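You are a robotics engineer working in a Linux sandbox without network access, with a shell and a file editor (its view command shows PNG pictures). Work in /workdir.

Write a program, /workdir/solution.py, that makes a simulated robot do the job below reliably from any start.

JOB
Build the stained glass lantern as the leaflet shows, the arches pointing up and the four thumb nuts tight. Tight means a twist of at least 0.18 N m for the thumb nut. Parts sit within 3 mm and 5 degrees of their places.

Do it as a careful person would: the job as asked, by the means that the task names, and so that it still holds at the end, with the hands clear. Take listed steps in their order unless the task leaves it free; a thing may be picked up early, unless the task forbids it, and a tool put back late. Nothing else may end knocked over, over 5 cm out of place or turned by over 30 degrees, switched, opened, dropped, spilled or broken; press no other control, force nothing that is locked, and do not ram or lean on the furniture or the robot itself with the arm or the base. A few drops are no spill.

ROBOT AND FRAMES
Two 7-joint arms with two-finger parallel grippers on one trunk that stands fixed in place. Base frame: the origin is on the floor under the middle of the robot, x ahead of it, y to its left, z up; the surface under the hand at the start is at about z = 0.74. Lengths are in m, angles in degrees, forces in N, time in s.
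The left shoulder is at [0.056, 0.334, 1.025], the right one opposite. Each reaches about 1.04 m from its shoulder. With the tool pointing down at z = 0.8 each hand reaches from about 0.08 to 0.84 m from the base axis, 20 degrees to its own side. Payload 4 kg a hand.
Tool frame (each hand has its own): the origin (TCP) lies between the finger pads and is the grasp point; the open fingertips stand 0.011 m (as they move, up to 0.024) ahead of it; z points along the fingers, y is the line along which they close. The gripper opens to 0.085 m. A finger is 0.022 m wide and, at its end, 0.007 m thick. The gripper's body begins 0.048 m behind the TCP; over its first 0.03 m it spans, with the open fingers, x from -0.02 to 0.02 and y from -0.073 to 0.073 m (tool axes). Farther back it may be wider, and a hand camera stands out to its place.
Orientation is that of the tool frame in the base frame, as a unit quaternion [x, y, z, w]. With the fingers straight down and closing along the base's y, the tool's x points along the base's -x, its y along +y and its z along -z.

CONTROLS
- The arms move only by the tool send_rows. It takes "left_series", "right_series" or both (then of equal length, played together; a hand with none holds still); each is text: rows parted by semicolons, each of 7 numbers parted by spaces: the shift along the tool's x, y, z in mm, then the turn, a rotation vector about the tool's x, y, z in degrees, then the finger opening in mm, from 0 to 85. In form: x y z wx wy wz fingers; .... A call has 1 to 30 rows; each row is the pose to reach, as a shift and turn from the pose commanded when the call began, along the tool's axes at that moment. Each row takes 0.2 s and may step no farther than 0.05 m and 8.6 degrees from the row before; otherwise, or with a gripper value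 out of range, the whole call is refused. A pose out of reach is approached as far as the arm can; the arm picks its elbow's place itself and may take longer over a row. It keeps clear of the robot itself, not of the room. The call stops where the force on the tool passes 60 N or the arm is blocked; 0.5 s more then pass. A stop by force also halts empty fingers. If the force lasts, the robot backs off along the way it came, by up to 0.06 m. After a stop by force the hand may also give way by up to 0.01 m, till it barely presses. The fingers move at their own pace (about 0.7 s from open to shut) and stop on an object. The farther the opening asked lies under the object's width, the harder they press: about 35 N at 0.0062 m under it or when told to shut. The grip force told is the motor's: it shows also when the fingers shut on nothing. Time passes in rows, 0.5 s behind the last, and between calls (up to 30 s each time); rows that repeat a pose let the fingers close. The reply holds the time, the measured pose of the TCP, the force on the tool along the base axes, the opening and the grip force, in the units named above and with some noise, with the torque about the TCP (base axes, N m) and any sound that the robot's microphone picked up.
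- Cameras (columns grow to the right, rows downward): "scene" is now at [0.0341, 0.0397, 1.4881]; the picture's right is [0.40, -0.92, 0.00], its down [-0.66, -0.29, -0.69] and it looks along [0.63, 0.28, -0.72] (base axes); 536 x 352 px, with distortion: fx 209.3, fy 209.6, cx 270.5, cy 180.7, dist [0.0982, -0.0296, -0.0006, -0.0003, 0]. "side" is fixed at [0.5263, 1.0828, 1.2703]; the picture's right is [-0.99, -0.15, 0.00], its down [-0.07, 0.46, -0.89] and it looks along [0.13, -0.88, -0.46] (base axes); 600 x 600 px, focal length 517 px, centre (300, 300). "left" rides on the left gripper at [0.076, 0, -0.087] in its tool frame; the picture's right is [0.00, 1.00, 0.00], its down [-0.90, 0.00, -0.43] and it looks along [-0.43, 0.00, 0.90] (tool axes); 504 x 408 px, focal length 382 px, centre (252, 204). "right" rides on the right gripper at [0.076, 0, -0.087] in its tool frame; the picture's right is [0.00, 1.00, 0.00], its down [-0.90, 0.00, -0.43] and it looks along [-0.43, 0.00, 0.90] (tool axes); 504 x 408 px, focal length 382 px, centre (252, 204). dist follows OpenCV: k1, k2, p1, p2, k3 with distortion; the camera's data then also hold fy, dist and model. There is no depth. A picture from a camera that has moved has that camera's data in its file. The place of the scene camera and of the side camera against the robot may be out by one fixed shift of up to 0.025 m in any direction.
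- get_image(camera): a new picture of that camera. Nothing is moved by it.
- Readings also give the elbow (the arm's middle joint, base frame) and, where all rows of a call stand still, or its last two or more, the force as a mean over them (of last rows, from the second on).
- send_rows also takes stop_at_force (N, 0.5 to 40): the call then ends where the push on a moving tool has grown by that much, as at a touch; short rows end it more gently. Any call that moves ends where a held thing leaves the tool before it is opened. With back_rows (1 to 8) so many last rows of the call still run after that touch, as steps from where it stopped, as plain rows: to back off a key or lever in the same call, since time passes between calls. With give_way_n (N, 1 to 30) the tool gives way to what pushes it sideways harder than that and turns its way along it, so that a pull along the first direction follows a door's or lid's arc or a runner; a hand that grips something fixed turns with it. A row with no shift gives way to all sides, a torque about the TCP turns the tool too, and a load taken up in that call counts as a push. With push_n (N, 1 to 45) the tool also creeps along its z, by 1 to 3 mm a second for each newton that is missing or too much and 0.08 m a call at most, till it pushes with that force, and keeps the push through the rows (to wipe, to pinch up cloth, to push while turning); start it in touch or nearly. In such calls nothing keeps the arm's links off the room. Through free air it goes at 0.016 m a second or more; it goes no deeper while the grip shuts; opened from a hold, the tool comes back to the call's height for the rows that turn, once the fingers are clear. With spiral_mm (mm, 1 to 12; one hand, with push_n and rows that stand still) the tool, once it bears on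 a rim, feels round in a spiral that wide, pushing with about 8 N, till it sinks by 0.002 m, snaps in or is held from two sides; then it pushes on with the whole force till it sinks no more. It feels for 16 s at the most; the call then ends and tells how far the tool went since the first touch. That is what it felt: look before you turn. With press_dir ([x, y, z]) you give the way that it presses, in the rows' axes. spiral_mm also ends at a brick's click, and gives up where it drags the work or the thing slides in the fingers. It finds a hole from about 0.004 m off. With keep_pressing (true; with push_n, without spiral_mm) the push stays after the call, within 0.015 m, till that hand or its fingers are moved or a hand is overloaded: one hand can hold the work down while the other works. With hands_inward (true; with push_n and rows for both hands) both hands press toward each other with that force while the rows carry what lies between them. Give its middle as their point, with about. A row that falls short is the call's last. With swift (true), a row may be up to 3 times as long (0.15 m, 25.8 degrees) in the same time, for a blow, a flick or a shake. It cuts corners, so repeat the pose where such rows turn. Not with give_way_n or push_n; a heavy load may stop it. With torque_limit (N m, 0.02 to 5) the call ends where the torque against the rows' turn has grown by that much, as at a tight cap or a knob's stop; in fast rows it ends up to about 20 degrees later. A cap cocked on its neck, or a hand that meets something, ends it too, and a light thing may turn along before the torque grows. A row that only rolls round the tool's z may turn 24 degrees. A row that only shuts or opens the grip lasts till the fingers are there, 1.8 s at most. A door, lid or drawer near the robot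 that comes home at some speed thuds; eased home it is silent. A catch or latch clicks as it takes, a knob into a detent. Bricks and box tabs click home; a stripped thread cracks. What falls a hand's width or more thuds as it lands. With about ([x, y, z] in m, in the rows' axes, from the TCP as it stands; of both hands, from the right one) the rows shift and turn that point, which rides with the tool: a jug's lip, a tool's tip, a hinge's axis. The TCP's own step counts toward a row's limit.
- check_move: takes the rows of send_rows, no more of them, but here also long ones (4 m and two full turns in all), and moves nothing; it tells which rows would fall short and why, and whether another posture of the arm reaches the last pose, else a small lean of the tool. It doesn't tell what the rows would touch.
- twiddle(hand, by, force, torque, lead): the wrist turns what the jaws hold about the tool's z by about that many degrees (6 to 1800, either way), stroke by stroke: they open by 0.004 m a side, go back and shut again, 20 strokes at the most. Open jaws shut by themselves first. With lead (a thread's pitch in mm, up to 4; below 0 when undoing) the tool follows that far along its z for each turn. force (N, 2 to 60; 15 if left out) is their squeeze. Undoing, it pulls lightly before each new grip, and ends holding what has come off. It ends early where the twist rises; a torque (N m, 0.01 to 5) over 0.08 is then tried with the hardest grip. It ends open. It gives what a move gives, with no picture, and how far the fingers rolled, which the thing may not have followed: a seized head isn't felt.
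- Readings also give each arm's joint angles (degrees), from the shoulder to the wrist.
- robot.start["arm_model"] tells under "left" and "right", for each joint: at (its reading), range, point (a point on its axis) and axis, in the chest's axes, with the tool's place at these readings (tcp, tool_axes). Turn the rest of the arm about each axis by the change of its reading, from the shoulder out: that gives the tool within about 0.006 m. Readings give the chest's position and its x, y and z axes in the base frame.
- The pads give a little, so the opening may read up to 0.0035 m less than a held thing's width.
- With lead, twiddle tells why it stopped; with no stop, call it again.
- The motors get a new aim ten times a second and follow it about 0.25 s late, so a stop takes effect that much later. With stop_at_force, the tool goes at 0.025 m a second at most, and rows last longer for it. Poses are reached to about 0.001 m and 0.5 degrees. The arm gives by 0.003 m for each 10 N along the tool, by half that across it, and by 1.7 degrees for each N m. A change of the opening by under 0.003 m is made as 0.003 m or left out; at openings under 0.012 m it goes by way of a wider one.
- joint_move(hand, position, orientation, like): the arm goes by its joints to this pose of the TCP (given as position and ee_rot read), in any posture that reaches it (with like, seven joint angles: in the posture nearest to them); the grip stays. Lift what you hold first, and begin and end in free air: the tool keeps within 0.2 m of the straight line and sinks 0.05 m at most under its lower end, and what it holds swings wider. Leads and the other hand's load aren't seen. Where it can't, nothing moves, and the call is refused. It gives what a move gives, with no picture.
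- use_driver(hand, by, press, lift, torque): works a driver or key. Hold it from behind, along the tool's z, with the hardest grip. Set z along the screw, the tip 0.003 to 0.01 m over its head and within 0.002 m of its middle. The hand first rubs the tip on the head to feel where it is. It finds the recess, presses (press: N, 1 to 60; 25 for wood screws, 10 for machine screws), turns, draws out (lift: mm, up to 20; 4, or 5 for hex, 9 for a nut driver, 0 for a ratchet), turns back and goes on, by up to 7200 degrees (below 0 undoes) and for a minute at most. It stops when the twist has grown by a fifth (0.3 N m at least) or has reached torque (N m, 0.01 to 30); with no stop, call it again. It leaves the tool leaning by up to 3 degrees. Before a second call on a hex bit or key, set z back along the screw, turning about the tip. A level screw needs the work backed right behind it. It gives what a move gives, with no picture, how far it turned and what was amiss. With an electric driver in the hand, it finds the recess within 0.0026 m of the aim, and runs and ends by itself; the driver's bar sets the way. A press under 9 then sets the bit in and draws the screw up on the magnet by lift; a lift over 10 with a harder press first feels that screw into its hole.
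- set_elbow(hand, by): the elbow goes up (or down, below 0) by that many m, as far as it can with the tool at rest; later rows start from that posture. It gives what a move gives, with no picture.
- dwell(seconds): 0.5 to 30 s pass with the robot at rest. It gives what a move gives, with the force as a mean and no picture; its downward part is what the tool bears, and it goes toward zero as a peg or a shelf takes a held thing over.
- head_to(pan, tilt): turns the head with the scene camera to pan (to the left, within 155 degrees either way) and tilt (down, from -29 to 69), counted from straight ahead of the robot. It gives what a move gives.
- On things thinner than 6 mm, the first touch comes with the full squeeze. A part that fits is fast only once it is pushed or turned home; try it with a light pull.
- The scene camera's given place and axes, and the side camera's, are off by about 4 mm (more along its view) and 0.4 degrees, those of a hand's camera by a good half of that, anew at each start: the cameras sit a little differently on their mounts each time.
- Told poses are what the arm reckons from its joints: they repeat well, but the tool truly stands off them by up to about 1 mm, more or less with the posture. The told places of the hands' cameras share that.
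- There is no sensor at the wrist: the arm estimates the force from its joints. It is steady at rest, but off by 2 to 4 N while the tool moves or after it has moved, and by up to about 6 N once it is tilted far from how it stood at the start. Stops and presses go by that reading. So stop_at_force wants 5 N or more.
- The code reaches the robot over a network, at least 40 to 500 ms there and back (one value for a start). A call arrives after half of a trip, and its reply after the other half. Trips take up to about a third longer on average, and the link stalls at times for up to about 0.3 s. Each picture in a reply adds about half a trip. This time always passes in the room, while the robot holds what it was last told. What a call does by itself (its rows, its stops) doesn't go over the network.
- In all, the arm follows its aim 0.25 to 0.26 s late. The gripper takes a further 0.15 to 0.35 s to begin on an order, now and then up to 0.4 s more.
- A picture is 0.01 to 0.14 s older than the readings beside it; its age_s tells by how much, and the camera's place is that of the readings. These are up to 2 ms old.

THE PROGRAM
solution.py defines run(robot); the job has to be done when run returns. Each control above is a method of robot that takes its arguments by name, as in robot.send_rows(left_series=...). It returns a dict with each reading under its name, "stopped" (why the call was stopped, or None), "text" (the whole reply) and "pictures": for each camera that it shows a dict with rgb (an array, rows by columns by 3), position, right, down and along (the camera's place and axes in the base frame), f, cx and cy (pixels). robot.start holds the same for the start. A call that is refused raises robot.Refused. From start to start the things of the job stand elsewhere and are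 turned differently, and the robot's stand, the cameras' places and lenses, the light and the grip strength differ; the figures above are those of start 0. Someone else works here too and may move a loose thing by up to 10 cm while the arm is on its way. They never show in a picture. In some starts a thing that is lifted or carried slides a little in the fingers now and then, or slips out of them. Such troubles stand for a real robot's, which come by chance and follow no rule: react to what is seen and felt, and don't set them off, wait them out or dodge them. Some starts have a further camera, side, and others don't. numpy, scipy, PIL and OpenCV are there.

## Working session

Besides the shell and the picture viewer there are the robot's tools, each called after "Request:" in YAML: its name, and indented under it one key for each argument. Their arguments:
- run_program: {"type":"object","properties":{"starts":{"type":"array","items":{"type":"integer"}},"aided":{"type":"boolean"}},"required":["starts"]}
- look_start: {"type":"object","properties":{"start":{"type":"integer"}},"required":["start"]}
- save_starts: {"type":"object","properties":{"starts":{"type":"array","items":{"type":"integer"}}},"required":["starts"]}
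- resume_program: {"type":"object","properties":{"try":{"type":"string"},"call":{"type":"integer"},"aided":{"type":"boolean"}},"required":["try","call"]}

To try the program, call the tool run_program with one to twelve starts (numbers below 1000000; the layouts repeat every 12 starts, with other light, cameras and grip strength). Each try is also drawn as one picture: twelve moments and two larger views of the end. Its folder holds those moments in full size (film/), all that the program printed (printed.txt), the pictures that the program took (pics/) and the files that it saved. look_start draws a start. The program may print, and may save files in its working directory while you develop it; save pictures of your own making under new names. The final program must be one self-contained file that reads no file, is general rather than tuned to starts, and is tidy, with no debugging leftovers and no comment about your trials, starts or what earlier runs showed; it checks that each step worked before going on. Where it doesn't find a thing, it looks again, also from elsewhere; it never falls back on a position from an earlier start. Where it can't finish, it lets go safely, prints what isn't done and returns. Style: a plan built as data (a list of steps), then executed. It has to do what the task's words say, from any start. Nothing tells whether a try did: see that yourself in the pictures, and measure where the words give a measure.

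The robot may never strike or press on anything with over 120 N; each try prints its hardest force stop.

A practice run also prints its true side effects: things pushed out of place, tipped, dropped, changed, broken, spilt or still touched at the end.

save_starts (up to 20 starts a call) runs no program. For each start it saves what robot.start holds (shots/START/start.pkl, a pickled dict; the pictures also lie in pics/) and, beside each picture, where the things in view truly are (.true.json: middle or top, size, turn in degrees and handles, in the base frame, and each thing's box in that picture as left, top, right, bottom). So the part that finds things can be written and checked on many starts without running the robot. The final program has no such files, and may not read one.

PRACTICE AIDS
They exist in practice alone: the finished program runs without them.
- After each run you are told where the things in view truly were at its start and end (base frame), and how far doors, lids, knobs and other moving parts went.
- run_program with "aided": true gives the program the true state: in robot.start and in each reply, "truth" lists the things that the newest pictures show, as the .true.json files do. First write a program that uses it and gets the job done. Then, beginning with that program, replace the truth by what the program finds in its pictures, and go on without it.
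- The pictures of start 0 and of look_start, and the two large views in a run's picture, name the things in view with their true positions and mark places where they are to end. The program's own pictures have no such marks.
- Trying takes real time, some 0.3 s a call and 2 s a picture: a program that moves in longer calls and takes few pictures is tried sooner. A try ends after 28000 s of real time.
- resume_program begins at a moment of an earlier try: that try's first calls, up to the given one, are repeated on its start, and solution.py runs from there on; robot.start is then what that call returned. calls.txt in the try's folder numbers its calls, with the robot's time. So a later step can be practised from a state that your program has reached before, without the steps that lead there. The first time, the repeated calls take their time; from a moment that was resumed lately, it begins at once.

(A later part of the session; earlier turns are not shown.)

```bash
cd /workdir && cat src/d_arm.py src/e_bench.py
```

```text
# ---------------------------------------------------------------- the arms

HAND_CAMERA = (76, 0, -87)


class Arm:
    """One arm with its gripper and hand camera."""

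    def __init__(self, rig, name):
        self.rig, self.name = rig, name
        start = rig.robot.start
        model = start["arm_model"][name]
        joints = np.array(model["point"]) * 1000
        self.shoulder = joints[1] @ np.array(start["chest axes"]) + np.array(start["chest position"]) * 1000
        self.upper_arm, self.forearm = norm(joints[3] - joints[1]), norm(joints[5] - joints[3])
        self.hand_length = norm(np.array(model["tcp"]) * 1000 - joints[5])
        self.roll_sign = np.sign(np.dot(model["axis"][6], model["tool_axes"][2]))
        self.side = np.sign(self.shoulder[1])
        self.offset, camera = np.zeros(3), camera_pose(start["pictures"][name])
        self.offset = camera[:3, 3] - moved(self.pose, HAND_CAMERA)
        self.mount, self.mount_error = inverse(self.pose) @ camera, np.eye(4)
        self.aim, self.opening = self.pose, 85.0
        self.calibrated = False
        self.load, self.hold, self.grip = None, None, None

    def reading(self, what):
        return np.array(self.rig.reading[f"{self.name}_{what}"], float)

    @property
    def pose(self):
        """The pose of the tool, shifted so that it agrees with the told place of the camera."""
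        pose = shift(*self.reading("position") * 1000 + self.offset)
        pose[:3, :3] = Rotation.from_quat(self.reading("ee_rot")).as_matrix()
        return pose

    @property
    def gap(self):
        return round(float(self.reading("finger_gap")) * 1000, 1)

    def wrist(self, pose):
        return pose[:3, 3] - self.hand_length * pose[:3, 2]

    def spare_reach(self, pose):
        return self.upper_arm + self.forearm - norm(self.wrist(pose) - self.shoulder)

    def distance(self, places):
        return np.linalg.norm(np.asarray(places)[..., :2] - self.shoulder[:2], axis=-1)

    def bearing(self, place):
        return heading(np.asarray(place)[:2] - self.shoulder[:2])

    def roll(self, pose):
        """About how far the last joint stands from the middle of its range in this pose."""
        return wrapped(swing_and_yaw(pose @ DOWNWARD)[1] - self.bearing(self.wrist(pose)) - 180)

    def bend(self, pose):
        """About how far the wrist is bent in this pose, with the elbow up."""
        way = self.wrist(pose) - self.shoulder
        cosine = np.clip((norm(way) ** 2 + self.forearm ** 2 - self.upper_arm ** 2) / (2 * norm(way) * self.forearm), -1, 1)
        below = unit(np.cross(way, np.cross(way, UP)))
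        return angle_between(cosine * unit(way) + np.sqrt(1 - cosine ** 2) * below, pose[:3, 2])

    def within_reach(self, pose, spare=12.0):
        """The pose, leaned toward the shoulder as far as is needed to reach it."""
        axis = np.cross(pose[:3, 3] - self.shoulder, UP)
        for lean in np.arange(0, 60, 0.5):
            leaned = turned_about(pose, pose[:3, 3], axis / norm(axis) * lean)
            if self.spare_reach(leaned) >= spare:
                break
        return leaned

    def line(self, start, goal, step=45.0, swing_step=6.5, start_roll=None):
        """Poses along a straight line; the hand turns the way round that its last joint allows."""
        (swing0, yaw0), (swing1, _) = swing_and_yaw(start @ DOWNWARD), swing_and_yaw(goal @ DOWNWARD)
        roll0 = self.roll(start)
        if start_roll is not None:
            roll0 = start_roll + wrapped(roll0 - start_roll)
        yaw_change = self.roll(goal) - roll0 + wrapped(self.bearing(self.wrist(goal)) - self.bearing(self.wrist(start)))
        way = goal[:3, 3] - start[:3, 3]
        count = int(np.ceil(max(norm(way) / step, (abs(yaw_change) + norm(swing1 - swing0)) / swing_step, 1)))
        return [shift(*start[:3, 3] + t * way) @ turn(*swing0 + t * (swing1 - swing0)) @ turn(z=yaw0 + t * yaw_change)
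                @ DOWNWARD for t in np.arange(1, count + 1) / count]

    def route(self, goals, **pace):
        """Poses from the present aim through all the goals."""
        poses, last = [], self.aim
        roll = -self.roll_sign * self.reading("joint angles")[6]
        for goal in goals:
            poses += self.line(last, goal, start_roll=roll, **pace)
            last, roll = goal, None
        return poses

    def go(self, *goals, step=40.0, **options):
        """Moves straight through the goals, expecting to meet nothing."""
        poses = [self.within_reach(pose, 2.0) for pose in self.route(goals, step=step)]
        stopped = self.rig.play({self: poses + poses[-1:] * 2}, **options)
        if stopped:
            raise Trouble(f"the {self.name} arm was stopped: {stopped}")

    def creep(self, *goals):
        self.go(*goals, step=20.0, stop_at_force=12)

    def lower(self, depth, step=1.2, force=7.0):
        """Goes down by depth, or till something is met. Tells how far it went."""
        goal, start = shift(z=-depth) @ self.aim, self.pose[2, 3]
        self.rig.play({self: self.route([goal, goal], step=step)}, free=False, stop_at_force=force)
        self.check_load()
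        return start - self.pose[2, 3]

    def feel_for_hole(self):
        """Presses the load down lightly and moves it round in a spiral till it sinks. Tells how far it sank."""
        start = self.pose[2, 3]
        self.rig.play({self: [self.aim] * 3}, free=False, push_n=9, spiral_mm=3, press_dir=list(-self.aim[2, :3]))
        self.aim = self.pose
        self.check_load()
        return start - self.pose[2, 3]

    def holds(self):
        return abs(self.gap - self.hold.width) < min(3.5, 0.5 * self.hold.width)

    def check_load(self):
        if self.load and not self.holds():
            raise Trouble(f"the {self.load.name} is not between the fingers")

    def set_opening(self, opening):
        self.opening = opening
        self.rig.play({self: [self.aim]}, free=False)

    def look(self):
        view = View(self.rig.robot.get_image(camera=self.name)["pictures"][self.name], self)
        if self.load:
            self.load.move_to(view.tool @ inverse(self.grip))
        return view


class Rig:
    """The robot: its two arms and their latest readings."""

    def __init__(self, robot):
        self.robot, self.reading = robot, robot.start
        self.arms = [Arm(self, "left"), Arm(self, "right")]

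    def other(self, arm):
        return self.arms[1 - self.arms.index(arm)]

    def call(self, control, **arguments):
        try:
            self.reading = getattr(self.robot, control)(**arguments)
        except self.robot.Refused as refusal:
            raise Trouble(f"the robot refused a move: {refusal}") from refusal
        return self.reading["stopped"]

    def play(self, routes, free=True, **options):
        """Plays a list of poses for one arm or each. Free moves end in free air, where a reading tells the aim."""
        count = max(len(poses) for poses in routes.values())
        routes = {arm: poses + poses[-1:] * (count - len(poses)) for arm, poses in routes.items()}
        for first in range(0, count, 30):
            series = {f"{arm.name}_series": self.rows(arm, poses[first:first + 30]) for arm, poses in routes.items()}
            stopped = self.call("send_rows", **series, **options)
            for arm, poses in routes.items():
                arm.aim = arm.pose if stopped else poses[first:first + 30][-1]
            if stopped:
                return stopped
        if free:
            for arm in routes:
                error = inverse(arm.aim) @ arm.pose
                share = 0.35 if norm(error[:3, 3]) < 1.5 and norm(turn_of(error)) < 1.0 else 1.0
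                arm.aim = arm.aim @ shift(*error[:3, 3] * share) @ turn(*turn_of(error) * share)
        return None

    @staticmethod
    def rows(arm, poses):
        steps = [inverse(arm.aim) @ pose for pose in poses]
        turns = [turn_of(step) for step in steps]
        for i in range(1, len(turns)):
            other_way = turns[i] * (1 - 360 / max(norm(turns[i]), 1e-9))
            if norm(other_way - turns[i - 1]) < norm(turns[i] - turns[i - 1]):
                turns[i] = other_way
        return ";".join(" ".join(f"{value:.3f}" for value in (*step[:3, 3], *rotation, arm.opening))
                        for step, rotation in zip(steps, turns))


# ---------------------------------------------------------------- what stands on the table

KIT = [(BASE, 1), (RACK, 1), (HOLDER, 1), (CROWN, 1), (ROOF, 1), (CANDLE, 1), (NUT, 4)]
TABLE_AREA = (260, -620), (1160, 780)
SPOTS = np.mgrid[300:860:8, -500:620:8].reshape(2, -1).T.astype(float)
LEAST_MERIT = 0.72
PANE_COLOURS = {"red": (2, -1, -1), "yellow": (1, 0.5, -1.5), "green": (-0.7, 1.7, -1), "blue": (-1, -0.6, 1.6)}


def standing(thing, height=None):
    """The pose of the thing if it stood quite upright."""
    return placed(*thing.place[:2], thing.place[2] if height is None else height, swing_and_yaw(thing.pose)[1])


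def settle(thing):
    """Takes the small errors out of the pose of a thing that rests on something."""
    if not thing.kind.period:
        thing.pose = placed(*thing.place, heading(thing.pose[:3, 2])) @ turn(y=lean_of(thing.pose))
    for axis in np.vstack([thing.pose[:3, :3].T, -thing.pose[:3, :3].T]):
        if angle_between(axis, UP) < 3:
            thing.pose = turned_about(thing.pose, thing.middle, np.degrees(np.cross(axis, UP)))
    if thing.lowest < TABLE + 3:
        thing.pose = shift(z=TABLE - thing.lowest) @ thing.pose


def upside_down(thing):
    return Thing(thing.kind, turned_about(thing.pose, thing.middle, 180 * thing.pose[:3, 0]))


class Bench:
    """The things on the table as they were last seen."""

    def __init__(self, seats):
        self.seats = seats
        self.things, self.failed_grasps = [], []
        self.chart, self.bare = None, None

    @property
    def base(self):
        return self.all_of(BASE)[0]

    @property
    def pieces(self):
        return [piece for thing in self.things for piece in thing.pieces]

    def all_of(self, kind):
        return [piece for piece in self.pieces if piece.kind is kind]

    def carrier(self, piece):
        return next(thing for thing in self.things if piece in thing.pieces)

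    def put(self, piece, carrier=None):
        """Notes that the piece now rides on the carrier, or on nothing."""
        former = self.carrier(piece)
        (self.things if former is piece else former.riders).remove(piece)
        (carrier.riders if carrier else self.things).append(piece)

    def obstacles(self, *spared):
        spared = [piece for thing in spared if thing for piece in thing.pieces]
        return np.vstack([moved(piece.pose, piece.kind.shape.skin) for piece in self.pieces if piece not in spared])

    def homes(self, thing):
        """The free slots and seats that the thing fits, each with its carrier."""
        homes = [(carrier.pose @ slot, carrier) for carrier in self.things for kind, slot in carrier.kind.slots
                 if kind is thing.kind]
        homes += [(self.base.pose @ seat.pose, self.base) for seat in self.seats if seat.part == thing.name]
        return [(pose, carrier) for pose, carrier in homes
                if not any(rider is not thing and norm(rider.middle - Thing(thing.kind, pose).middle) < 12
                           for rider in carrier.riders)]

    def is_home(self, thing, pose, carrier):
        if carrier is not self.base:
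            return alike(thing.kind, thing.pose, pose, 6, 8)
        return any(alike(thing.kind, thing.pose, shift(z=height) @ pose, 2.5, 3)
                   for height in ((0, 2, 4, 6) if thing.kind is NUT else (0,)))

    def seek(self, thing, chart, count=5):
        """Moves an upright thing to where the chart shows it best. Tells whether it was found."""
        others = [piece for piece in self.pieces if piece not in thing.pieces]
        taken = np.zeros(chart.size[::-1], bool)
        for other in others:
            taken |= chart.footprint(other.points())
        start, best, best_pose = thing.pose, 0.0, thing.pose
        for score, pose in chart.candidates(thing, thing.kind.period, 40):
            column, row = np.int32((pose[:2, 3] - chart.low) / chart.CELL + 0.5)
            if taken[row, column] or count == 0:
                continue
            count -= 1
            thing.move_to(pose)
            views = sorted(chart.views, key=lambda view: -len(view.edges_of(thing, others)))[:2]
            support = max(fit(thing, [view], others, (4, 4, 2, 0, 0, 4)) for view in views[::-1])
            if support > 0.45 and support * score > best:
                best, best_pose = support * score, standing(thing, start[2, 3])
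        yaw = swing_and_yaw(inverse(start) @ best_pose)[1]
        thing.move_to(best_pose @ turn(z=wrapped(yaw, thing.kind.period or 360) - yaw))
        return best > 0

    def take_stock(self, views):
        """Looks for all that is still missing from the kit."""
        self.chart = Chart(views, *TABLE_AREA)
        for kind, count in KIT:
            while len(self.all_of(kind)) < count:
                thing = new_thing(kind)
                if not self.seek(thing, self.chart):
                    raise Trouble(f"no {kind.name} was found")
                self.things.append(thing)
        self.bare = self.chart.bare()
        for thing in self.things:
            self.bare |= cv2.dilate(np.uint8(self.chart.footprint(thing.points())), np.ones((25, 25))) > 0

    def refresh(self, views, others):
        """Betters the places of those of the other things that the views show well."""
        for thing in self.things:
            start = thing.pose
            if thing in others and lean_of(start) < 1 and fit(thing, views, others, (2, 2, 0, 0, 0, 2)) < 0.6:
                thing.move_to(start)

    def search(self, thing, views):
        """Moves a part to the pose, any way up, that best explains what no other thing does. Tells if it was found."""
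        others = [piece for piece in self.pieces if piece is not thing]
        self.refresh(views, others)
        edges = edges_in_space(views, others)
        edges = edges[self.chart.read(self.bare, edges) > 0.5]
        if len(edges) < 20:
            return False
        matcher, homes = Matcher(thing.kind, edges), self.homes(thing)
        solids, found = [planes for other in others for planes in other.solids()], []
        for pose in [pose for pose, _ in homes] + [thing.pose] + matcher.likely_poses(12):
            trial = Thing(thing.kind, pose)
            support = fit(trial, views, others, (4, 4, 4, 8, 8, 8), shift(*trial.middle), (4, 2.5, 1.5, 1.5))
            home = next((carrier for pose, carrier in homes if self.is_home(trial, pose, carrier)), None)
            bonus = 0.15 if home else -3 * inside(trial.points(), solids, -4).mean() - (trial.lowest < TABLE - 4)
            found.append((support + matcher.rating(trial.pose) + bonus, trial.pose, home))
        merit, pose, home = max(found, key=lambda item: item[0])
        if merit < LEAST_MERIT:
            return False
        thing.pose = pose
        self.put(thing, home)
        if not home:
            self.tell_top_from_bottom(thing, views)
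            settle(thing)
        return True

    def tell_top_from_bottom(self, thing, views):
        """Some parts have the same outline either way up; unless their marks say otherwise, they stand upright."""
        if thing.kind in (PANE, CANDLE, POST):
            others = [piece for piece in self.pieces if piece is not thing]
            score = {PANE: arch_score, CANDLE: wick_score}.get(thing.kind, lambda *_: 0)
            thing.pose = max(thing, upside_down(thing),
                             key=lambda way: score(way, views, [way, *others]) + 0.01 * way.pose[2, 2]).pose

    def name_panes(self, views):
        panes, hues = self.all_of(PANE), []
        glass = np.array(list(itertools.product((-31, -27, 27, 31), (-2.1, 2.1), range(24, 96, 4))), float)
        for pane in panes:
            colours = np.vstack([np.empty((0, 3))] + [
                view.colour_at(moved(pane.pose, glass), self.pieces, pane) * view.table_colour for view in views
                if abs(np.dot(view.eye - pane.place, pane.pose[:3, 1])) > 0.15 * norm(view.eye - pane.place)])
            if len(colours) < 10:
                raise Trouble("the colour of a pane cannot be seen")
            hue = np.median(colours, axis=0) / (1.15, 1, 0.85)
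            hues.append((hue - hue.mean()) / norm(hue - hue.mean()))
        match = np.array(hues) @ np.transpose([np.divide(hue, norm(hue)) for hue in PANE_COLOURS.values()])
        for pane, index in zip(panes, linear_sum_assignment(match, maximize=True)[1]):
            pane.name = f"{list(PANE_COLOURS)[index]} pane"

    def face_front(self, views):
        """Turns the frame of the base so that its brass plaque lies toward -y. Tells whether that was seen."""
        base = self.base

        def warmth(pose, xs):
            points = moved(pose, [(x, -67.8, z) for x in xs for z in (8, 10, 12)])
            colours = np.vstack([np.empty((0, 3))] + [view.colour_at(points, self.pieces, base) for view in views
                                                      if moved(inverse(pose), view.eye)[1] < -100])
            return np.mean(colours[:, 0] - colours[:, 2]) if len(colours) else np.nan

        poses = [base.pose @ turn(z=yaw) for yaw in range(0, 360, 90)]
        brass = np.nan_to_num([warmth(pose, range(-18, 19, 3)) - warmth(pose, (-54, -48, -42, 42, 48, 54)) for pose in poses])
        base.pose = poses[int(brass.argmax())]
        return brass.max() - np.sort(brass)[-2] > 0.08

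    def room_for(self, thing, spared=(), kept_free=()):
        """A map of how much room the thing would have round it at each place on the table."""
        chart = self.chart
        blocked = cv2.morphologyEx(np.uint8(~self.bare), cv2.MORPH_OPEN, np.ones((5, 5))) > 0
        for points in [other.points() for other in self.things if other not in (thing, *spared)] + list(kept_free):
            blocked |= chart.footprint(points)
        own = chart.footprint(thing.points()[:, :2] - thing.place[:2] + chart.low + 60 * chart.CELL, (121, 121))
        free = cv2.filter2D(np.float32(blocked), -1, np.float32(own)) < 0.5
        room = cv2.distanceTransform(np.uint8(free), cv2.DIST_L2, 5) * chart.CELL
        return lambda places: chart.read(room, places)
```

```bash
cd /workdir && cat src/e_holds.py src/g_plan.py
```

```text
# ---------------------------------------------------------------- choosing a hold

TILTS = (0, 10, 20, 30, 40, 50)
ROUND = (0, 20, 160, 180, 200, 340)
ALONG_PANE = [(0, z) for z in range(14, 91, 19)]
ROUND_PANE = [(x, z) for x in (-25, 0, 25) for z in (14, 52, 90) if x or z != 52]

# Grips for parts that have fallen over: the width, the turns about the part's axis, the spots (x, z) to aim at,
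# the angles from its top, and how far the fingertips pass the spot.
SIDE_GRIPS = {
    POST: [(20, (0, 90, 180, 270), [(0, z) for z in range(15, 96, 16)], range(45, 136, 15), (8, 2))],
    CANDLE: [(38, ROUND, [(0, 24), (0, 34)], range(45, 181, 15), (14, 8))],
    NUT: [(25.4, ROUND, [(0, 6)], range(60, 181, 8), (9, 6, 4))],
    ROOF: [(18, ROUND, [(0, 61)], range(60, 141, 8), (8, 5, 2))],
    PANE: [(4, (0, 180), ROUND_PANE, range(0, 181, 15), (10,)),
           (78.5, (90, 270), ALONG_PANE, range(50, 131, 20), (8,)),
           (78.5, (90, 270), ALONG_PANE, (90,), (1.7,)),
           (78.5, (90, 270), ALONG_PANE, (80, 100), (-0.25,)),
           (78.5, (90, 270), ALONG_PANE, (70, 110), (-2.2,))],
}
MEETING_PLACE = (520, 0, 990)


class Hand:
    """The room that the hand takes, with what it carries."""

    def __init__(self, gap, load=None, grip=None):
        self.solids, self.corners = hand_shape(gap).solids, hand_shape(gap).corners
        if load:
            self.solids = self.solids + Thing(load.kind, inverse(grip)).solids()
            self.corners = np.vstack([self.corners, moved(inverse(grip), load.kind.shape.corners)])

    def lowest(self, pose):
        return moved(pose, self.corners)[:, 2].min()

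    def meets(self, pose, obstacles, margin):
        local = moved(inverse(pose), obstacles)
        near = np.all((local > self.corners.min(0) - margin) & (local < self.corners.max(0) + margin), axis=1)
        return inside(local[near], self.solids, margin).any()


@dataclass(eq=False)
class Hold:
    arm: Arm
    width: float
    grip: np.ndarray            # the tool in the frame of the thing
    effort: float = 0.0
    lean: float = None          # of an upright thing, once the fingers have straightened it
    spin: np.ndarray = None     # how the thing is turned in its seat; None if it cannot be mounted in this hold

    def grasp(self, thing):
        if self.lean is None:
            return thing.pose @ self.grip
        return standing(thing) @ turned_about(self.grip, 8 * UP, (self.lean, 0, 0))


def open_width(width):
    return min(width + 18, 85)


def backed(pose, distance):
    return pose @ shift(z=-distance)


def top_grip(kind, yaw, tilt):
    """The pose of the tool in the frame of a thing that it holds from above, with the hand tilted toward yaw."""
    corner_drop = 11 * np.sin(np.radians(tilt))
    tips = turn(z=yaw) @ shift(-(12 - corner_drop) * np.tan(np.radians(tilt)), 0, kind.tip_height + corner_drop)
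    return tips @ tool_pose((0, 0, 0), 0, -tilt) @ shift(z=-tip_lead(kind.width))


@lru_cache(maxsize=None)
def side_grips(kind):
    """The width, pose and effort of each grip for a part that has fallen over."""
    grips = []
    for width, *choices in SIDE_GRIPS.get(kind, ()):
        for yaw, (x, z), angle, depth, camera_side in itertools.product(*choices, (1, -1)):
            grip = (turn(z=yaw) @ shift(x, 0, z) @ turn(y=camera_side * angle) @ DOWNWARD
                    @ shift(z=depth - tip_lead(width)))
            if not Hand(width + 4).meets(grip, kind.shape.skin, 0.5):
                grips.append((width, grip, 2 + max(8 - depth, 0) / 4 + (z / 60 if kind is PANE else 0)))
    return grips


def cheapest(options, *costs):
    """The least sum of the costs and the option that has it. A cost is only worked out while its option can win."""
    heap = [(0.0, 0, i, option) for i, option in enumerate(options)]
    while heap:
        total, stage, i, option = heapq.heappop(heap)
        if stage == len(costs):
            return total, option
        total += costs[stage](option)
        if total < np.inf:
            heapq.heappush(heap, (total, stage + 1, i, option))
    return np.inf, None


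def strain(arm, pose, rise):
    """How awkward a pose is for an arm that must also lift from it; endless if it cannot be done."""
    if pose[2, 2] > -np.cos(np.radians(68)) or arm.spare_reach(shift(z=rise) @ pose) < 7:
        return np.inf
    spare, roll, bend = arm.spare_reach(shift(z=rise) @ pose), abs(arm.roll(pose)), arm.bend(pose)
    if roll > 140 or bend > 110:
        return np.inf
    return (roll / 110) ** 2 + max(30 - spare, 0) / 15 + max(bend - 100, 0) / 10


def stance(thing, width, grip):
    """The cost and pose of the best way to set a thing on the table from a grip: upright, or else lying."""
    kind = thing.kind
    square = turn(z=90 - heading(grip[:3, 1]))
    leans = [(lean / 20, lean) for lean in np.arange(0, kind.rises_from + 1, 4)]
    leans += [(6 + abs(extra) / 6, kind.lies_at + extra) for extra in (-24, -12, 0, 12, 24)]
    options = []
    for (cost, lean), side in itertools.product(leans, (1, -1)):
        pose = turn(y=side * lean) @ square
        pose = shift(z=TABLE - Thing(kind, pose).lowest) @ pose
        tilt = lean_of(pose @ grip @ DOWNWARD)
        if tilt < 55 and Hand(width).lowest(pose @ grip) > TABLE:
            options.append((cost + tilt / 40, pose))
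    return min(options, key=lambda option: option[0], default=(np.inf, None))


class Planner:
    """Chooses how the hands take one thing and where they bring it."""

    def __init__(self, bench, thing):
        self.bench, self.thing, self.obstacles = bench, thing, bench.obstacles(thing)

    def top_holds(self, arms, tilts=TILTS, in_the_air=False):
        kind = self.thing.kind
        leans = (None,) if in_the_air or lean_of(self.thing.pose) > 7 else kind.leans
        return [Hold(arm, kind.width, top_grip(kind, yaw, tilt), tilt / 15 + abs(lean or 0) / 4, lean)
                for arm, yaw, tilt, lean in itertools.product(arms, np.arange(0, 360, kind.grip_period), tilts, leans)]

    def side_holds(self, arms):
        return [Hold(arm, *grip) for arm in arms for grip in side_grips(self.thing.kind)]

    def crowding(self, width, pose, obstacles=None, margins=(1, 4, 8)):
        """How near the open hand comes to the obstacles on its way to a pose; endless if it meets one."""
        hand, obstacles = Hand(open_width(width)), self.obstacles if obstacles is None else obstacles
        if any(hand.meets(backed(pose, margins[0] + back), obstacles, margins[0]) for back in (0, 30, 70, 120)):
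            return np.inf
        return sum(0.7 * hand.meets(backed(pose, margin), obstacles, margin) for margin in margins[1:])

    def best_hold(self, holds, *further_costs):
        """The hold that is easiest to take, all costs counted, or None."""
        def reach(hold):
            grasp = hold.grasp(self.thing)
            if Hand(hold.width).lowest(grasp) < TABLE:
                return np.inf
            failures = sum(alike(BASE, grasp, failed, 60, 25) and grasp[:3, 0] @ failed[:3, 0] > 0.9
                           for failed in self.bench.failed_grasps)
            return (hold.effort + strain(hold.arm, grasp, 20) + (not hold.arm.calibrated) + 3 * failures
                    + max(lean_of(grasp @ DOWNWARD) - 45, 0) / 4)

        return cheapest(holds, reach, lambda hold: self.crowding(hold.width, hold.grasp(self.thing)), *further_costs)[1]

    def mounting(self, arm, grip, seat):
        """The cost of the easiest way to lower the thing into its seat in this grip, and its spin in the seat."""
        kind, pose = self.thing.kind, self.bench.base.pose @ seat.pose
        return cheapest([turn(z=spin) for spin in range(0, 360, kind.period or 15)],
                        lambda spin: strain(arm, pose @ spin @ grip, seat.drop + 8),
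                        lambda spin: self.crowding(kind.width, pose @ spin @ grip))

    def hold_to_mount(self, arms, seat):
        holds = self.top_holds(arms, (0,) if self.thing.kind is NUT else TILTS)
        hold = self.best_hold(holds, lambda hold: self.mounting(hold.arm, hold.grip, seat)[0])
        return hold and replace(hold, spin=self.mounting(hold.arm, hold.grip, seat)[1])

    def hold_to_draw(self, arms, way):
        """The fingers keep a thing best if they close along the way that it is drawn."""
        return self.best_hold(self.top_holds(arms),
                              lambda hold: strain(hold.arm, shift(*way) @ hold.grasp(self.thing), 0),
                              lambda hold: 6 * (1 - abs(hold.grasp(self.thing)[:3, 1] @ unit(way))))

    def hold_to_move(self, arms):
        """Any hold in which the thing can be lifted, to be set down better or handed over."""
        return self.best_hold(self.top_holds(arms) + self.side_holds(arms) * bool(lean_of(self.thing.pose) > 7),
                              lambda hold: 0 if self.thing.kind is PANE else stance(self.thing, hold.width, hold.grip)[0])

    def resting_place(self, arm, builder, kept_free=()):
        """Where the arm sets down what it holds: in a roomy place within easy reach of the builder arm, or None."""
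        thing, pose = self.thing, stance(self.thing, arm.hold.width, arm.grip)[1]
        if pose is None:
            return None
        room, distance = self.bench.room_for(thing, kept_free=kept_free)(SPOTS), builder.distance(SPOTS)
        costs = (np.linalg.norm(SPOTS - thing.place[:2], axis=1) / 150 + np.maximum(70 - room, 0) / 15
                 + np.maximum(np.abs(distance - 520) - 90, 0) / 15 + np.maximum(arm.distance(SPOTS) - 760, 0) / 15)
        options = [(costs[i], placed(*SPOTS[i], 0, yaw) @ pose) for i in np.argsort(costs + 1e3 * (room < 15))[:600:12]
                   for yaw in range(0, 360, 15) if room[i] >= 15]
        if thing.kind is PANE and lean_of(pose) < 45:
            options = [(0, slot @ turn(z=spin)) for slot, carrier in self.bench.homes(thing) if carrier.kind is RACK
                       for spin in (0, 180)]

        def awkwardness(rest):
            along_reach = abs(rest[:3, 2] @ turn(z=builder.bearing(rest[:3, 3]))[:3, 0])
            return strain(arm, rest @ arm.grip, 30) + 4 * along_reach * (lean_of(rest) > 60)

        option = cheapest(options, lambda option: option[0], lambda option: awkwardness(option[1]),
                          lambda option: self.crowding(arm.hold.width, option[1] @ arm.grip, margins=(1, 10, 25)))[1]
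        return option and option[1]

    def meeting(self, giver, taker):
        """The cost and the pose of the thing for passing it from one hold to another, the hands forming a V."""
        ways = giver.grip[:3, 2], taker.grip[:3, 2]
        if not 40 < angle_between(*ways) < 132:
            return np.inf, None
        down, across = unit(ways[0] + ways[1]), unit(ways[0] - ways[1]) * giver.arm.side
        upright = np.eye(4)
        upright[:3, :3] = np.cross(across, down), -across, -down
        upright = upright @ shift(*-Thing(self.thing.kind, np.eye(4)).middle)
        poses = [placed(*MEETING_PLACE, yaw) @ turn(x=roll) @ turn(y=-pitch) @ upright
                 for yaw, roll, pitch in itertools.product((0, -30, 30), (0, -15, 15), (0, 20))]
        cost, pose = cheapest(poses, *(lambda pose, hold=hold: strain(hold.arm, pose @ hold.grip, 0)
                                       + (lean_of(pose @ hold.grip @ DOWNWARD) / 60) ** 2 for hold in (giver, taker)))
        for moving, still in ((taker, giver), (giver, taker)):
            if cost < np.inf:
                cost += self.crowding(moving.width, moving.grip, moved(still.grip, hand_shape(still.width).skin), (6, 14, 25))
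        return cost, pose

    def hold_to_take_over(self, giver, taker, seat):
        """A hold for the taker in which it can mount the thing, or else from which the giver can take it back."""
        def finals(arm):
            holds = self.top_holds([arm], in_the_air=True)
            endings = [self.mounting(arm, hold.grip, seat) for hold in holds]
            return [replace(hold, effort=hold.effort + cost, spin=spin)
                    for hold, (cost, spin) in zip(holds, endings) if cost < np.inf]

        def best_after(hold, holds, *further_costs):
            return cheapest(holds, lambda other: other.effort, lambda other: self.meeting(hold, other)[0], *further_costs)

        present, returns = replace(giver.hold, grip=giver.grip), finals(giver)
        return (best_after(present, finals(taker))[1]
                or best_after(present, self.side_holds([taker]), lambda hold: min(best_after(hold, returns)[0], 20))[1])


# ---------------------------------------------------------------- the plan

@dataclass(frozen=True, eq=False)
class Seat:
    """Where a part sits on the base. It goes there straight down, and meets its guides when it is drop above."""
    part: str
    pose: np.ndarray
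    drop: float


@dataclass(frozen=True)
class Step:
    text: str
    action: callable
    arguments: tuple = ()


# The parts in the order of the leaflet, in the frame of the base: its plaque marks the front, toward -y.
SEATS = [
    Seat("candle", shift(z=PLATE_TOP), 9),
    *[Seat("post", shift(x, y, POST_FOOT), ROD_TOP - POST_FOOT) for x, y in CORNERS],
    Seat("green pane", placed(0, ROD_SPACING, PLATE_TOP, 0), POST_TOP - PLATE_TOP),
    Seat("yellow pane", placed(-ROD_SPACING, 0, PLATE_TOP, 90), POST_TOP - PLATE_TOP),
    Seat("red pane", placed(ROD_SPACING, 0, PLATE_TOP, 90), POST_TOP - PLATE_TOP),
    Seat("blue pane", placed(0, -ROD_SPACING, PLATE_TOP, 0), POST_TOP - PLATE_TOP),
    Seat("crown plate", shift(z=POST_TOP), ROD_TOP - POST_TOP),
    *[Seat("thumb nut", shift(x, y, CROWN_TOP), ROD_TOP - CROWN_TOP) for x, y in CORNERS],
    Seat("roof", shift(z=POST_TOP + COLLAR_TOP - 8), 8),
]

PLAN = [
    Step("find the kit", Builder.take_stock),
    Step("bring the base within reach", Builder.bring_base_within_reach),
    Step("find the front of the base", Builder.study_base),
    Step("tell the panes apart", Builder.study_rack),
    *[Step(f"mount a {seat.part}", Builder.mount, (seat,)) for seat in SEATS],
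]

TRIES = 8


def attempt(builder, step):
    """Does one step, anew after each trouble. Tells whether it was done."""
    for tried in range(TRIES):
        try:
            if tried:
                builder.free_hands()
                builder.find_lost()
            step.action(builder, *step.arguments)
            return True
        except Trouble as trouble:
            print(f"Trying to {step.text}: {trouble}.")
            if isinstance(trouble, DeadEnd):
                break
    return False


def run(robot):
    builder = Builder(robot, SEATS)
    undone = list(itertools.dropwhile(lambda step: attempt(builder, step), PLAN))
    attempt(builder, Step("take the hands away", Builder.finish))
    print("Not done: " + "; ".join(step.text for step in undone) + "." if undone else "The lantern is built.")
```

```bash
cd /workdir && cat src/f_skills.py
```

```text
# ---------------------------------------------------------------- the work

SURVEY = [(480, 25, 0), (600, 33, 0), (720, 42, 0), (720, 42, 260), (600, 33, 260), (480, 25, 260)]
ALL_ROUND = (-130, -65, 0, 65, 130)
SEARCH_PLACES = np.array(list(itertools.product((450, 640, 830), range(-380, 600, 190))), float)
BUILDING_REACH, PANE_REACH = 630.0, 705.0
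NUT_TORQUE, THREAD_PITCH = 0.28, 1.0
SNUG, SLID = (0.8, 0.6, 2, 0.3, 2, 0.3), (1.0, 0.6, 10, 1, 6, 3)


class Builder:
    def __init__(self, robot, seats):
        self.rig, self.bench = Rig(robot), Bench(seats)
        self.lost, self.tightened = [], []
        self.front_known = False

    @property
    def base(self):
        return self.bench.base

    @property
    def loaded_arm(self):
        return next((arm for arm in self.rig.arms if arm.load), None)

    def nearest_arm(self, place):
        return min(self.rig.arms, key=lambda arm: arm.distance(place))

    # ------------------------------------------------------------ getting about

    def survey(self):
        """Pictures of the whole table, from both hands at once."""
        views = []
        for x, tilt, sideways in SURVEY:
            goals = {arm: tool_pose((x, 260 * arm.side - 40 + sideways, 1090), 180, -tilt) for arm in self.rig.arms}
            if self.rig.play({arm: arm.route([goal, goal]) for arm, goal in goals.items()}):
                raise Trouble("an arm was stopped above the table")
            views += [arm.look() for arm in self.rig.arms]
        return views

    def park(self, arm):
        place = (400, 520 * arm.side, 1100)
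        if norm(arm.aim[:3, 3] - place) > 20:
            self.arch(arm, tool_pose(place, 180))

    def travel(self, arm, goal):
        if not self.rig.other(arm).load:
            self.park(self.rig.other(arm))
        self.arch(arm, goal)

    def arch(self, arm, goal):
        """Goes up, across and down, high enough to clear everything."""
        hand, obstacles = Hand(max(arm.gap, arm.opening), arm.load, arm.grip), self.bench.obstacles(arm.load)
        for height in np.arange(TABLE + 128, TABLE + 300, 10):
            ends = [arm.within_reach(shift(z=max(height - hand.lowest(pose), 0)) @ pose, 6) for pose in (arm.aim, goal)]
            if not any(hand.meets(pose, obstacles, 10) for pose in ends[:1] + arm.line(*ends, step=20)):
                break
        arm.go(*ends, goal)
        arm.check_load()

    def view_of(self, arm, place, roll=0.0, height=220.0, slant=0.35):
        """A slanting view of a place on the table; with no roll the camera looks back toward the robot."""
        yaw = arm.bearing(place) + 180 + roll
        self.travel(arm, arm.within_reach(tool_pose((*place[:2], TABLE + height), yaw) @ shift(x=slant * height - 20)))
        return arm.look()

    def look_round(self, place, height):
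        arm = self.loaded_arm or min(self.rig.arms, key=lambda arm: arm.distance(place) - 400 * arm.calibrated)
        rolls = ALL_ROUND if arm.roll(arm.aim) < 0 else ALL_ROUND[::-1]
        return [self.view_of(arm, place, roll, height) for roll in rolls]

    # ------------------------------------------------------------ getting ready

    def take_stock(self):
        self.bench.take_stock(self.survey())

    def bring_base_within_reach(self):
        """Draws the base over the table, if it stands too far off for the hands to turn all its nuts."""
        base = self.base
        if self.nearest_arm(base.place).distance(base.place) < BUILDING_REACH:
            return
        paths = base.place[:2] + (SPOTS - base.place[:2])[:, None] * np.linspace(0.2, 1, 9)[:, None]
        loose = [thing for thing in self.bench.things if thing.kind in (NUT, CANDLE, ROOF, CROWN)]
        room, room_if_cleared = (self.bench.room_for(base, spared)(paths).min(1) for spared in ([], loose))
        beyond = np.min([arm.distance(SPOTS) for arm in self.rig.arms], axis=0) - (BUILDING_REACH - 12)
        cost = (np.linalg.norm(SPOTS - base.place[:2], axis=1) + 20 * np.maximum(beyond, 0)
                + 5 * np.maximum(18 - room, 0) + 400 * (room < 7) + 1e6 * (room_if_cleared < 7))
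        way = np.append(SPOTS[cost.argmin()] - base.place[:2], 0)
        swept = np.vstack([base.points(), base.points() + way])
        for thing in sorted(loose, key=lambda thing: not self.is_held(thing)):
            while self.is_held(thing) or inside(thing.points(), [hull(swept)], 5).any():
                self.set_down(self.loaded_arm or self.pick_up(thing), [swept])
                self.find_lost()
        goal = base.place + way
        self.draw(base, way)
        if norm(base.place - goal) > 12:
            raise Trouble("the base did not follow the hand")

    def study_base(self, arm=None):
        """Looks at the base from all round, which shows the errors of the camera and where the plaque is."""
        arm = arm or self.nearest_arm(self.base.place)
        views, sightings = [], []
        for roll in ALL_ROUND:
            views.append(self.view_of(arm, self.base.place, roll))
            self.relocate(self.base, views[-1])
            sightings.append(self.base.place)
        calibrate(arm, views, sightings, self.base, self.bench.pieces)
        self.front_known = self.front_known or self.bench.face_front(views)
        for roll in (-138, 138, -90, 90, 0):
            if not self.front_known:
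                views.append(self.view_of(arm, self.base.place, roll, slant=1.0))
                self.front_known = self.bench.face_front(views)
        if not self.front_known:
            raise Trouble("the plaque on the base cannot be seen")

    def study_rack(self):
        rack = self.bench.all_of(RACK)[0]
        arm = self.nearest_arm(rack.place)
        views = [self.view_of(arm, rack.place)]
        self.relocate(rack, views[0])
        views += [self.view_of(arm, rack.place, roll) for roll in (-135, 135)]
        if fit(rack, views, self.bench.pieces) < 0.5:
            raise Trouble("the pane rack has moved")
        self.bench.name_panes(views)
        for pane in rack.riders:
            self.bench.tell_top_from_bottom(pane, views)

    # ------------------------------------------------------------ finding things again

    def is_held(self, thing):
        return any(arm.load is thing for arm in self.rig.arms)

    def miss(self, thing, trouble):
        """Notes that a thing has to be sought before the step begins anew."""
        self.lost.append(thing)
        raise Trouble(trouble)

    def relocate(self, thing, view, least=0.5):
        """Finds a thing in a view, near where it was."""
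        carrier, others = self.bench.carrier(thing), self.bench.pieces
        start, held = carrier.pose, self.is_held(thing)
        spread = (2, 2, 2, 1, 1, 1) if held else (5, 5, 1.5, 0, 0, 5)
        if fit(carrier, [view], others, spread, shift(*carrier.middle), (12, 8, 5, 3, 2, 1.5)) < least:
            carrier.move_to(start)
            if not held:
                self.miss(carrier, f"the {carrier.name} is not where it was")
        if not held:
            carrier.move_to(shift(z=start[2, 3] - carrier.place[2]) @ carrier.pose)
        if thing is not carrier and fit(thing, [view], others, (1, 1, 0.3, 1.5, 1.5, 2), widths=(5, 3, 2, 1.5)) < 0.3:
            self.miss(thing, f"the {thing.name} is not where it was")

    def find_again(self, thing):
        """Seeks a thing round the place where it was last known to be, and then all over the table."""
        last = thing.middle[:2]
        for place in [last, *sorted(SEARCH_PLACES, key=lambda place: norm(place - last))]:
            views = self.look_round(place, 330)
            if thing.kind in (BASE, RACK, HOLDER):
                if self.bench.seek(thing, Chart(views, place - 240, place + 240)):
                    return
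            elif self.bench.search(thing, views) and self.bench.search(thing, self.look_round(thing.middle, 225)):
                return
        raise DeadEnd(f"the {thing.name} was not found")

    def free_hands(self):
        """Draws back the hands that hold nothing, or no longer hold what they did."""
        for arm in self.rig.arms:
            arm.aim = arm.pose
            if arm.load and not arm.holds():
                arm.load.move_to(arm.pose @ inverse(arm.grip))
                self.lost.append(arm.load)
                self.let_go(arm)
            elif not arm.load and Hand(arm.gap).lowest(arm.aim) < TABLE + 200:
                self.withdraw(arm)

    def find_lost(self):
        while self.lost:
            if not self.is_held(self.lost[0]):
                self.find_again(self.lost[0])
            self.lost = [thing for thing in self.lost if thing is not self.lost[0]]

    # ------------------------------------------------------------ taking and setting down

    def take(self, thing, hold):
        arm = hold.arm
        arm.opening = 85.0
        for distance in (130, 45):
            (self.travel if distance == 130 else Arm.creep)(arm, arm.within_reach(backed(hold.grasp(thing), distance), 5))
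            self.relocate(thing, arm.look())
        self.bench.failed_grasps.append(hold.grasp(thing))
        arm.set_opening(open_width(hold.width))
        arm.creep(backed(hold.grasp(thing), 42), hold.grasp(thing))
        arm.set_opening(0.0)
        x, _, z = moved(inverse(hold.grasp(thing)), arm.pose[:3, 3])
        arm.hold, arm.grip = hold, hold.grip @ shift(x, 0, z)
        if not arm.holds():
            arm.set_opening(open_width(hold.width))
            self.miss(thing, f"the fingers missed the {thing.name}")
        self.bench.failed_grasps.pop()
        arm.load = thing

    def lift(self, thing, hold):
        """Takes a thing and lifts it, along its axis if it may stand in a slot. Tells which arm has it."""
        self.take(thing, hold)
        self.bench.put(thing)
        arm = hold.arm
        pose = arm.aim @ inverse(arm.grip)
        arm.go(shift(*20 * (pose[:3, 2] if lean_of(pose) < 15 else UP)) @ arm.aim, step=8.0)
        arm.check_load()
        return arm

    def pick_up(self, thing):
        """Lifts a thing in any hold, to be set down better or handed over."""
        hold = Planner(self.bench, thing).hold_to_move(self.rig.arms)
        if not hold:
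            raise DeadEnd(f"no hand can get at the {thing.name}")
        for arm in self.rig.arms:
            if not arm.calibrated and (thing.kind is PANE or arm is hold.arm and hold.lean is None):
                self.study_base(arm)
        return self.lift(thing, hold)

    def see_load(self, arm, view):
        """Finds how the load sits in the fingers, where it may have slid down or swung."""
        thing, others = arm.load, self.bench.pieces
        frame = view.tool @ turn(y=np.degrees(np.arctan2(-view.tool[2, 0], -view.tool[2, 2])))
        start = thing.pose
        support = fit(thing, [view], others, SNUG, frame, (8, 5, 3, 2, 1.5, 1.5))
        if support < 0.85:
            snug, thing.pose = thing.pose if support > 0.35 else start, start
            guesses = [(0, 0, depth, 0, swing, 0) for depth in range(0, 31, 5) for swing in (0, -7, 7, -14, 14, -22, 22)]
            if best_fit(thing, [view], others, guesses, spread=SLID, frame=frame,
                        widths=(12, 8, 5, 3, 2, 1.5)) < max(support + 0.12, 0.5):
                thing.pose = snug
        arm.grip = inverse(thing.pose) @ view.tool

    def let_go(self, arm):
        arm.set_opening(open_width(arm.hold.width - 6))
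        arm.load = None
        self.withdraw(arm)

    def withdraw(self, arm):
        arm.go(arm.within_reach(backed(arm.aim, 45), 5), step=10.0)
        arm.opening = 85.0
        arm.go(arm.within_reach(backed(arm.aim, 57), 5))

    def set_down(self, arm, kept_free=()):
        """Sets the load down in a roomy place: upright if the hold allows it, or else lying handier."""
        thing = arm.load
        for _ in range(3):
            rest = Planner(self.bench, thing).resting_place(arm, self.nearest_arm(self.base.place), kept_free)
            if rest is None:
                raise DeadEnd(f"there is no way to set the {thing.name} down")
            self.travel(arm, shift(z=28) @ rest @ arm.grip)
            self.see_load(arm, arm.look())
            if alike(thing.kind, thing.pose, shift(z=28) @ rest, 6, 4):
                break
        arm.creep(shift(z=20) @ rest @ arm.grip)
        arm.lower(22, step=1.5)
        thing.move_to(rest)
        self.let_go(arm)
        if lean_of(rest) > 1:
            self.lost.append(thing)

    def hand_over(self, giver, seat):
        """The other hand takes the load over, in a better hold."""
        thing, planner = giver.load, Planner(self.bench, giver.load)
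        hold = planner.hold_to_take_over(giver, self.rig.other(giver), seat)
        if not hold:
            raise DeadEnd(f"the other hand cannot take the {thing.name} over")
        self.travel(giver, planner.meeting(replace(giver.hold, grip=giver.grip), hold)[1] @ giver.grip)
        self.see_load(giver, giver.look())
        if planner.meeting(replace(giver.hold, grip=giver.grip), hold)[0] == np.inf:
            return
        self.bench.things.append(Thing(Kind("hand", hand_shape(giver.gap), 360), giver.pose))
        try:
            self.take(thing, hold)
        except Trouble:
            hold.arm.aim = hold.arm.pose
            self.withdraw(hold.arm)
            raise
        finally:
            self.bench.things.pop()
        self.let_go(giver)

    def draw(self, handle, way):
        """Grips the handle and draws it over the table, with whatever it stands in."""
        carrier = self.bench.carrier(handle)
        hold = Planner(self.bench, handle).hold_to_draw(self.rig.arms, way)
        if not hold:
            raise DeadEnd(f"the {carrier.name} is out of reach")
        arm = hold.arm
        self.take(handle, hold)
        self.lost.append(carrier)
        try:
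            arm.go(shift(*way) @ arm.aim, step=4.0, stop_at_force=35)
        finally:
            carrier.move_to(shift(*(arm.pose @ inverse(arm.grip))[:2, 3] - handle.place[:2]) @ carrier.pose)
            self.let_go(arm)
        self.find_lost()

    # ------------------------------------------------------------ mounting

    def pick_for(self, seat):
        """Lifts a part for the seat, if possible in a hold that will do for mounting it. A fallen part comes first."""
        spare = [piece for piece in self.bench.pieces if piece.name == seat.part and piece not in self.base.riders]
        arm = self.nearest_arm(self.base.place)
        spare.sort(key=lambda piece: (lean_of(piece.pose) < 7, arm.distance(piece.place)))
        for thing in spare:
            planner = Planner(self.bench, thing)
            hold = planner.hold_to_mount(self.rig.arms, seat)
            if hold:
                if not hold.arm.calibrated:
                    self.study_base(hold.arm)
                if thing.kind is CROWN:
                    self.sight_rods(hold.arm, shift(z=seat.drop + 22) @ seat.pose @ hold.spin @ hold.grip)
                self.lift(thing, hold)
                return
            if lean_of(thing.pose) > 7 and planner.hold_to_move(self.rig.arms):
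                self.pick_up(thing)
                return
        thing = spare[0]
        arm, rack = self.nearest_arm(thing.place), self.bench.carrier(thing)
        if rack.kind is RACK and arm.distance(thing.place) > PANE_REACH - 10:
            length = np.clip(arm.distance(thing.place) - PANE_REACH, 10, 45)
            self.draw(min(rack.riders, key=lambda pane: arm.distance(pane.place)),
                      turn(z=arm.bearing(thing.place))[:3, 0] * -length)
        else:
            self.pick_up(thing)

    def fetch(self, seat):
        """Gets a part for the seat into a hold that will do for mounting it. Tells which arm has it."""
        for _ in range(10):
            arm = self.loaded_arm
            if not arm:
                self.pick_for(seat)
            elif arm.hold.spin is not None:
                return arm
            elif arm.load.kind is PANE:
                self.hand_over(arm, seat)
            else:
                self.set_down(arm)
                self.find_lost()
        raise DeadEnd(f"no arm can bring the {seat.part} to its place")

    def sight_rods(self, arm, tool):
        """The crown plate will hide the base, so the empty hand measures it first from the same place."""
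        self.travel(arm, arm.within_reach(self.base.pose @ tool, 5))
        view = arm.look()
        self.relocate(self.base, view)
        self.see_base(view)

    def see_base(self, view):
        self.base.move_to(standing(self.base, TABLE))
        fit(self.base, [view], self.bench.pieces, (2, 2, 0.7, 0, 0, 1), widths=(6, 3, 2, 1.5))

    def entry(self, view, kind, pose, height):
        """Where a part must be at this height above its seat; a pane goes by the grooves, for the posts have play."""
        goal = self.base.pose @ shift(z=height) @ pose
        if kind is not PANE:
            return goal
        grooves = []
        for side in (-1, 1):
            groove = moved(self.base.pose @ pose, (40 * side, 0, POST_TOP - PLATE_TOP))
            post = min(self.bench.all_of(POST), key=lambda post: norm(moved(post.pose, POST_LENGTH * UP) - groove))
            upright = self.base.pose @ placed(*moved(pose, (ROD_SPACING * side, 0, -POCKET_DEPTH)))
            post.move_to(upright)
            fit(post, [view], self.bench.pieces, (0.5, 0.5, 0.5, 0.1, 0.1, 3), upright @ shift(z=POST_LENGTH), (4, 3, 2, 1.5))
            grooves.append(moved(post.pose @ inverse(upright), groove))
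        return placed(*np.mean(grooves, axis=0)[:2], goal[2, 3], heading(grooves[1] - grooves[0]))

    def align(self, arm, pose, height):
        """Brings the load above its seat, till a picture shows the seat where it should be."""
        arm.creep(self.base.pose @ shift(z=height + 6) @ pose @ arm.grip)
        for attempt in range(6):
            view = arm.look()
            if arm.load.kind is not CROWN:
                self.see_base(view)
            goal = self.entry(view, arm.load.kind, pose, height)
            error = inverse(arm.load.pose) @ goal
            square = norm(turn_of(error)[:2]) < 0.6 and abs(turn_of(error)[2]) < 0.4
            if square and norm(error[:2, 3]) < 0.3 + 0.08 * attempt and abs(error[2, 3]) < 1.2:
                return
            correction = shift(*goal[:3, 3] - arm.load.place) if square else goal @ inverse(arm.load.pose)
            arm.go(shift(z=5) @ correction @ arm.aim, correction @ arm.aim, step=6.0, free=False)

    def check_hold(self, arm, seat, view):
        """A part that has slid too far in the fingers has to be taken anew."""
        self.see_load(arm, view)
        thing, slide = arm.load, arm.hold.grip @ inverse(arm.grip)
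        tool = self.base.pose @ seat.pose @ arm.hold.spin @ arm.grip
        if (arm.spare_reach(shift(z=seat.drop + 3) @ tool) < 2 or arm.bend(tool) > 115
                or Hand(arm.gap).meets(tool, self.bench.obstacles(thing), -1)
                or thing.kind is NUT and not alike(NUT, slide, np.eye(4), 5, 3)):
            arm.hold.spin = None
            raise Trouble(f"the {thing.name} has slid too far in the fingers")

    def insert(self, arm, seat):
        kind, pose, drop = arm.load.kind, seat.pose @ arm.hold.spin, seat.drop
        above = max(drop + 22, ROD_TOP + 15 - pose[2, 3])
        beside = shift(*pose[:2, 3] * (1.3 if kind in (POST, PANE) else 0), above) @ pose
        self.travel(arm, arm.within_reach(self.base.pose @ beside @ arm.grip, 5))
        view = arm.look()
        self.check_hold(arm, seat, view)
        if kind is not CROWN:
            self.relocate(self.base, view, 0.3)
        arm.go(*[arm.within_reach(self.base.pose @ way @ arm.grip, 5) for way in (beside, shift(z=above) @ pose)], step=20.0)
        self.align(arm, pose, drop + 3)
        start, left = arm.aim, (inverse(self.base.pose @ pose) @ arm.load.pose)[2, 3]
        left -= arm.lower(min(11, left + 1))
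        if kind is not NUT:
            if left > drop - 3.5:
                left -= arm.feel_for_hole()
            for force in (12, 18, 24):
                if 1 < left < drop - 1.5:
                    left -= arm.lower(left + 1, step=4.0, force=force)
        if left > (drop + 1.5 if kind is NUT else min(drop - 3.5, 12)):
            arm.go(start, step=8.0)
            raise Trouble(f"the {arm.load.name} does not go in")

    def screw_on(self, arm):
        for _ in range(5):
            stopped = self.rig.call("twiddle", hand=arm.name, by=1800, force=15, torque=NUT_TORQUE, lead=THREAD_PITCH)
            arm.aim = arm.pose
            if stopped:
                break
        if "torque" not in (stopped or ""):
            raise Trouble("a thumb nut does not get tight")
        self.tightened.append(arm.load)

    def inspect(self, arm, thing, pose):
        """Checks in a picture that the part sits in its seat."""
        view = arm.look()
        self.see_base(view)
        support = fit(thing, [view], self.bench.pieces, (0.8, 0.8, 3, 1, 1, 2), widths=(8, 5, 3, 2, 1.5))
        if support < (0.72 if thing.kind is PANE else 0.5) or not alike(thing.kind, thing.pose, self.base.pose @ pose, 2.8, 3):
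            self.miss(thing, f"the {thing.name} is not seen in its seat")
        thing.move_to(self.base.pose @ pose)

    def mount(self, seat):
        """Puts a part into its seat, unless one has found its way there; a nut is then made tight."""
        goal = self.base.pose @ seat.pose
        thing = next((rider for rider in self.base.riders if norm(rider.place - goal[:3, 3]) < 10), None)
        if not thing:
            arm = self.fetch(seat)
            thing = arm.load
            self.insert(arm, seat)
        elif thing.kind is NUT and not (thing in self.tightened and alike(NUT, thing.pose, goal, 2.5, 3)):
            planner = Planner(self.bench, thing)
            hold = planner.best_hold(planner.top_holds(self.rig.arms, (0,)))
            if not hold:
                raise DeadEnd("no hand can get at a loose thumb nut")
            self.take(thing, hold)
            arm = hold.arm
        else:
            return
        if thing.kind is NUT:
            self.screw_on(arm)
        self.let_go(arm)
        self.bench.put(thing, self.base)
        thing.move_to(self.base.pose @ seat.pose)
        self.inspect(arm, thing, seat.pose)

    def finish(self):
        """Sets down what a hand may still hold, and takes the hands away."""
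        self.free_hands()
        if self.loaded_arm:
            self.set_down(self.loaded_arm)
        for arm in self.rig.arms:
            self.park(arm)
```

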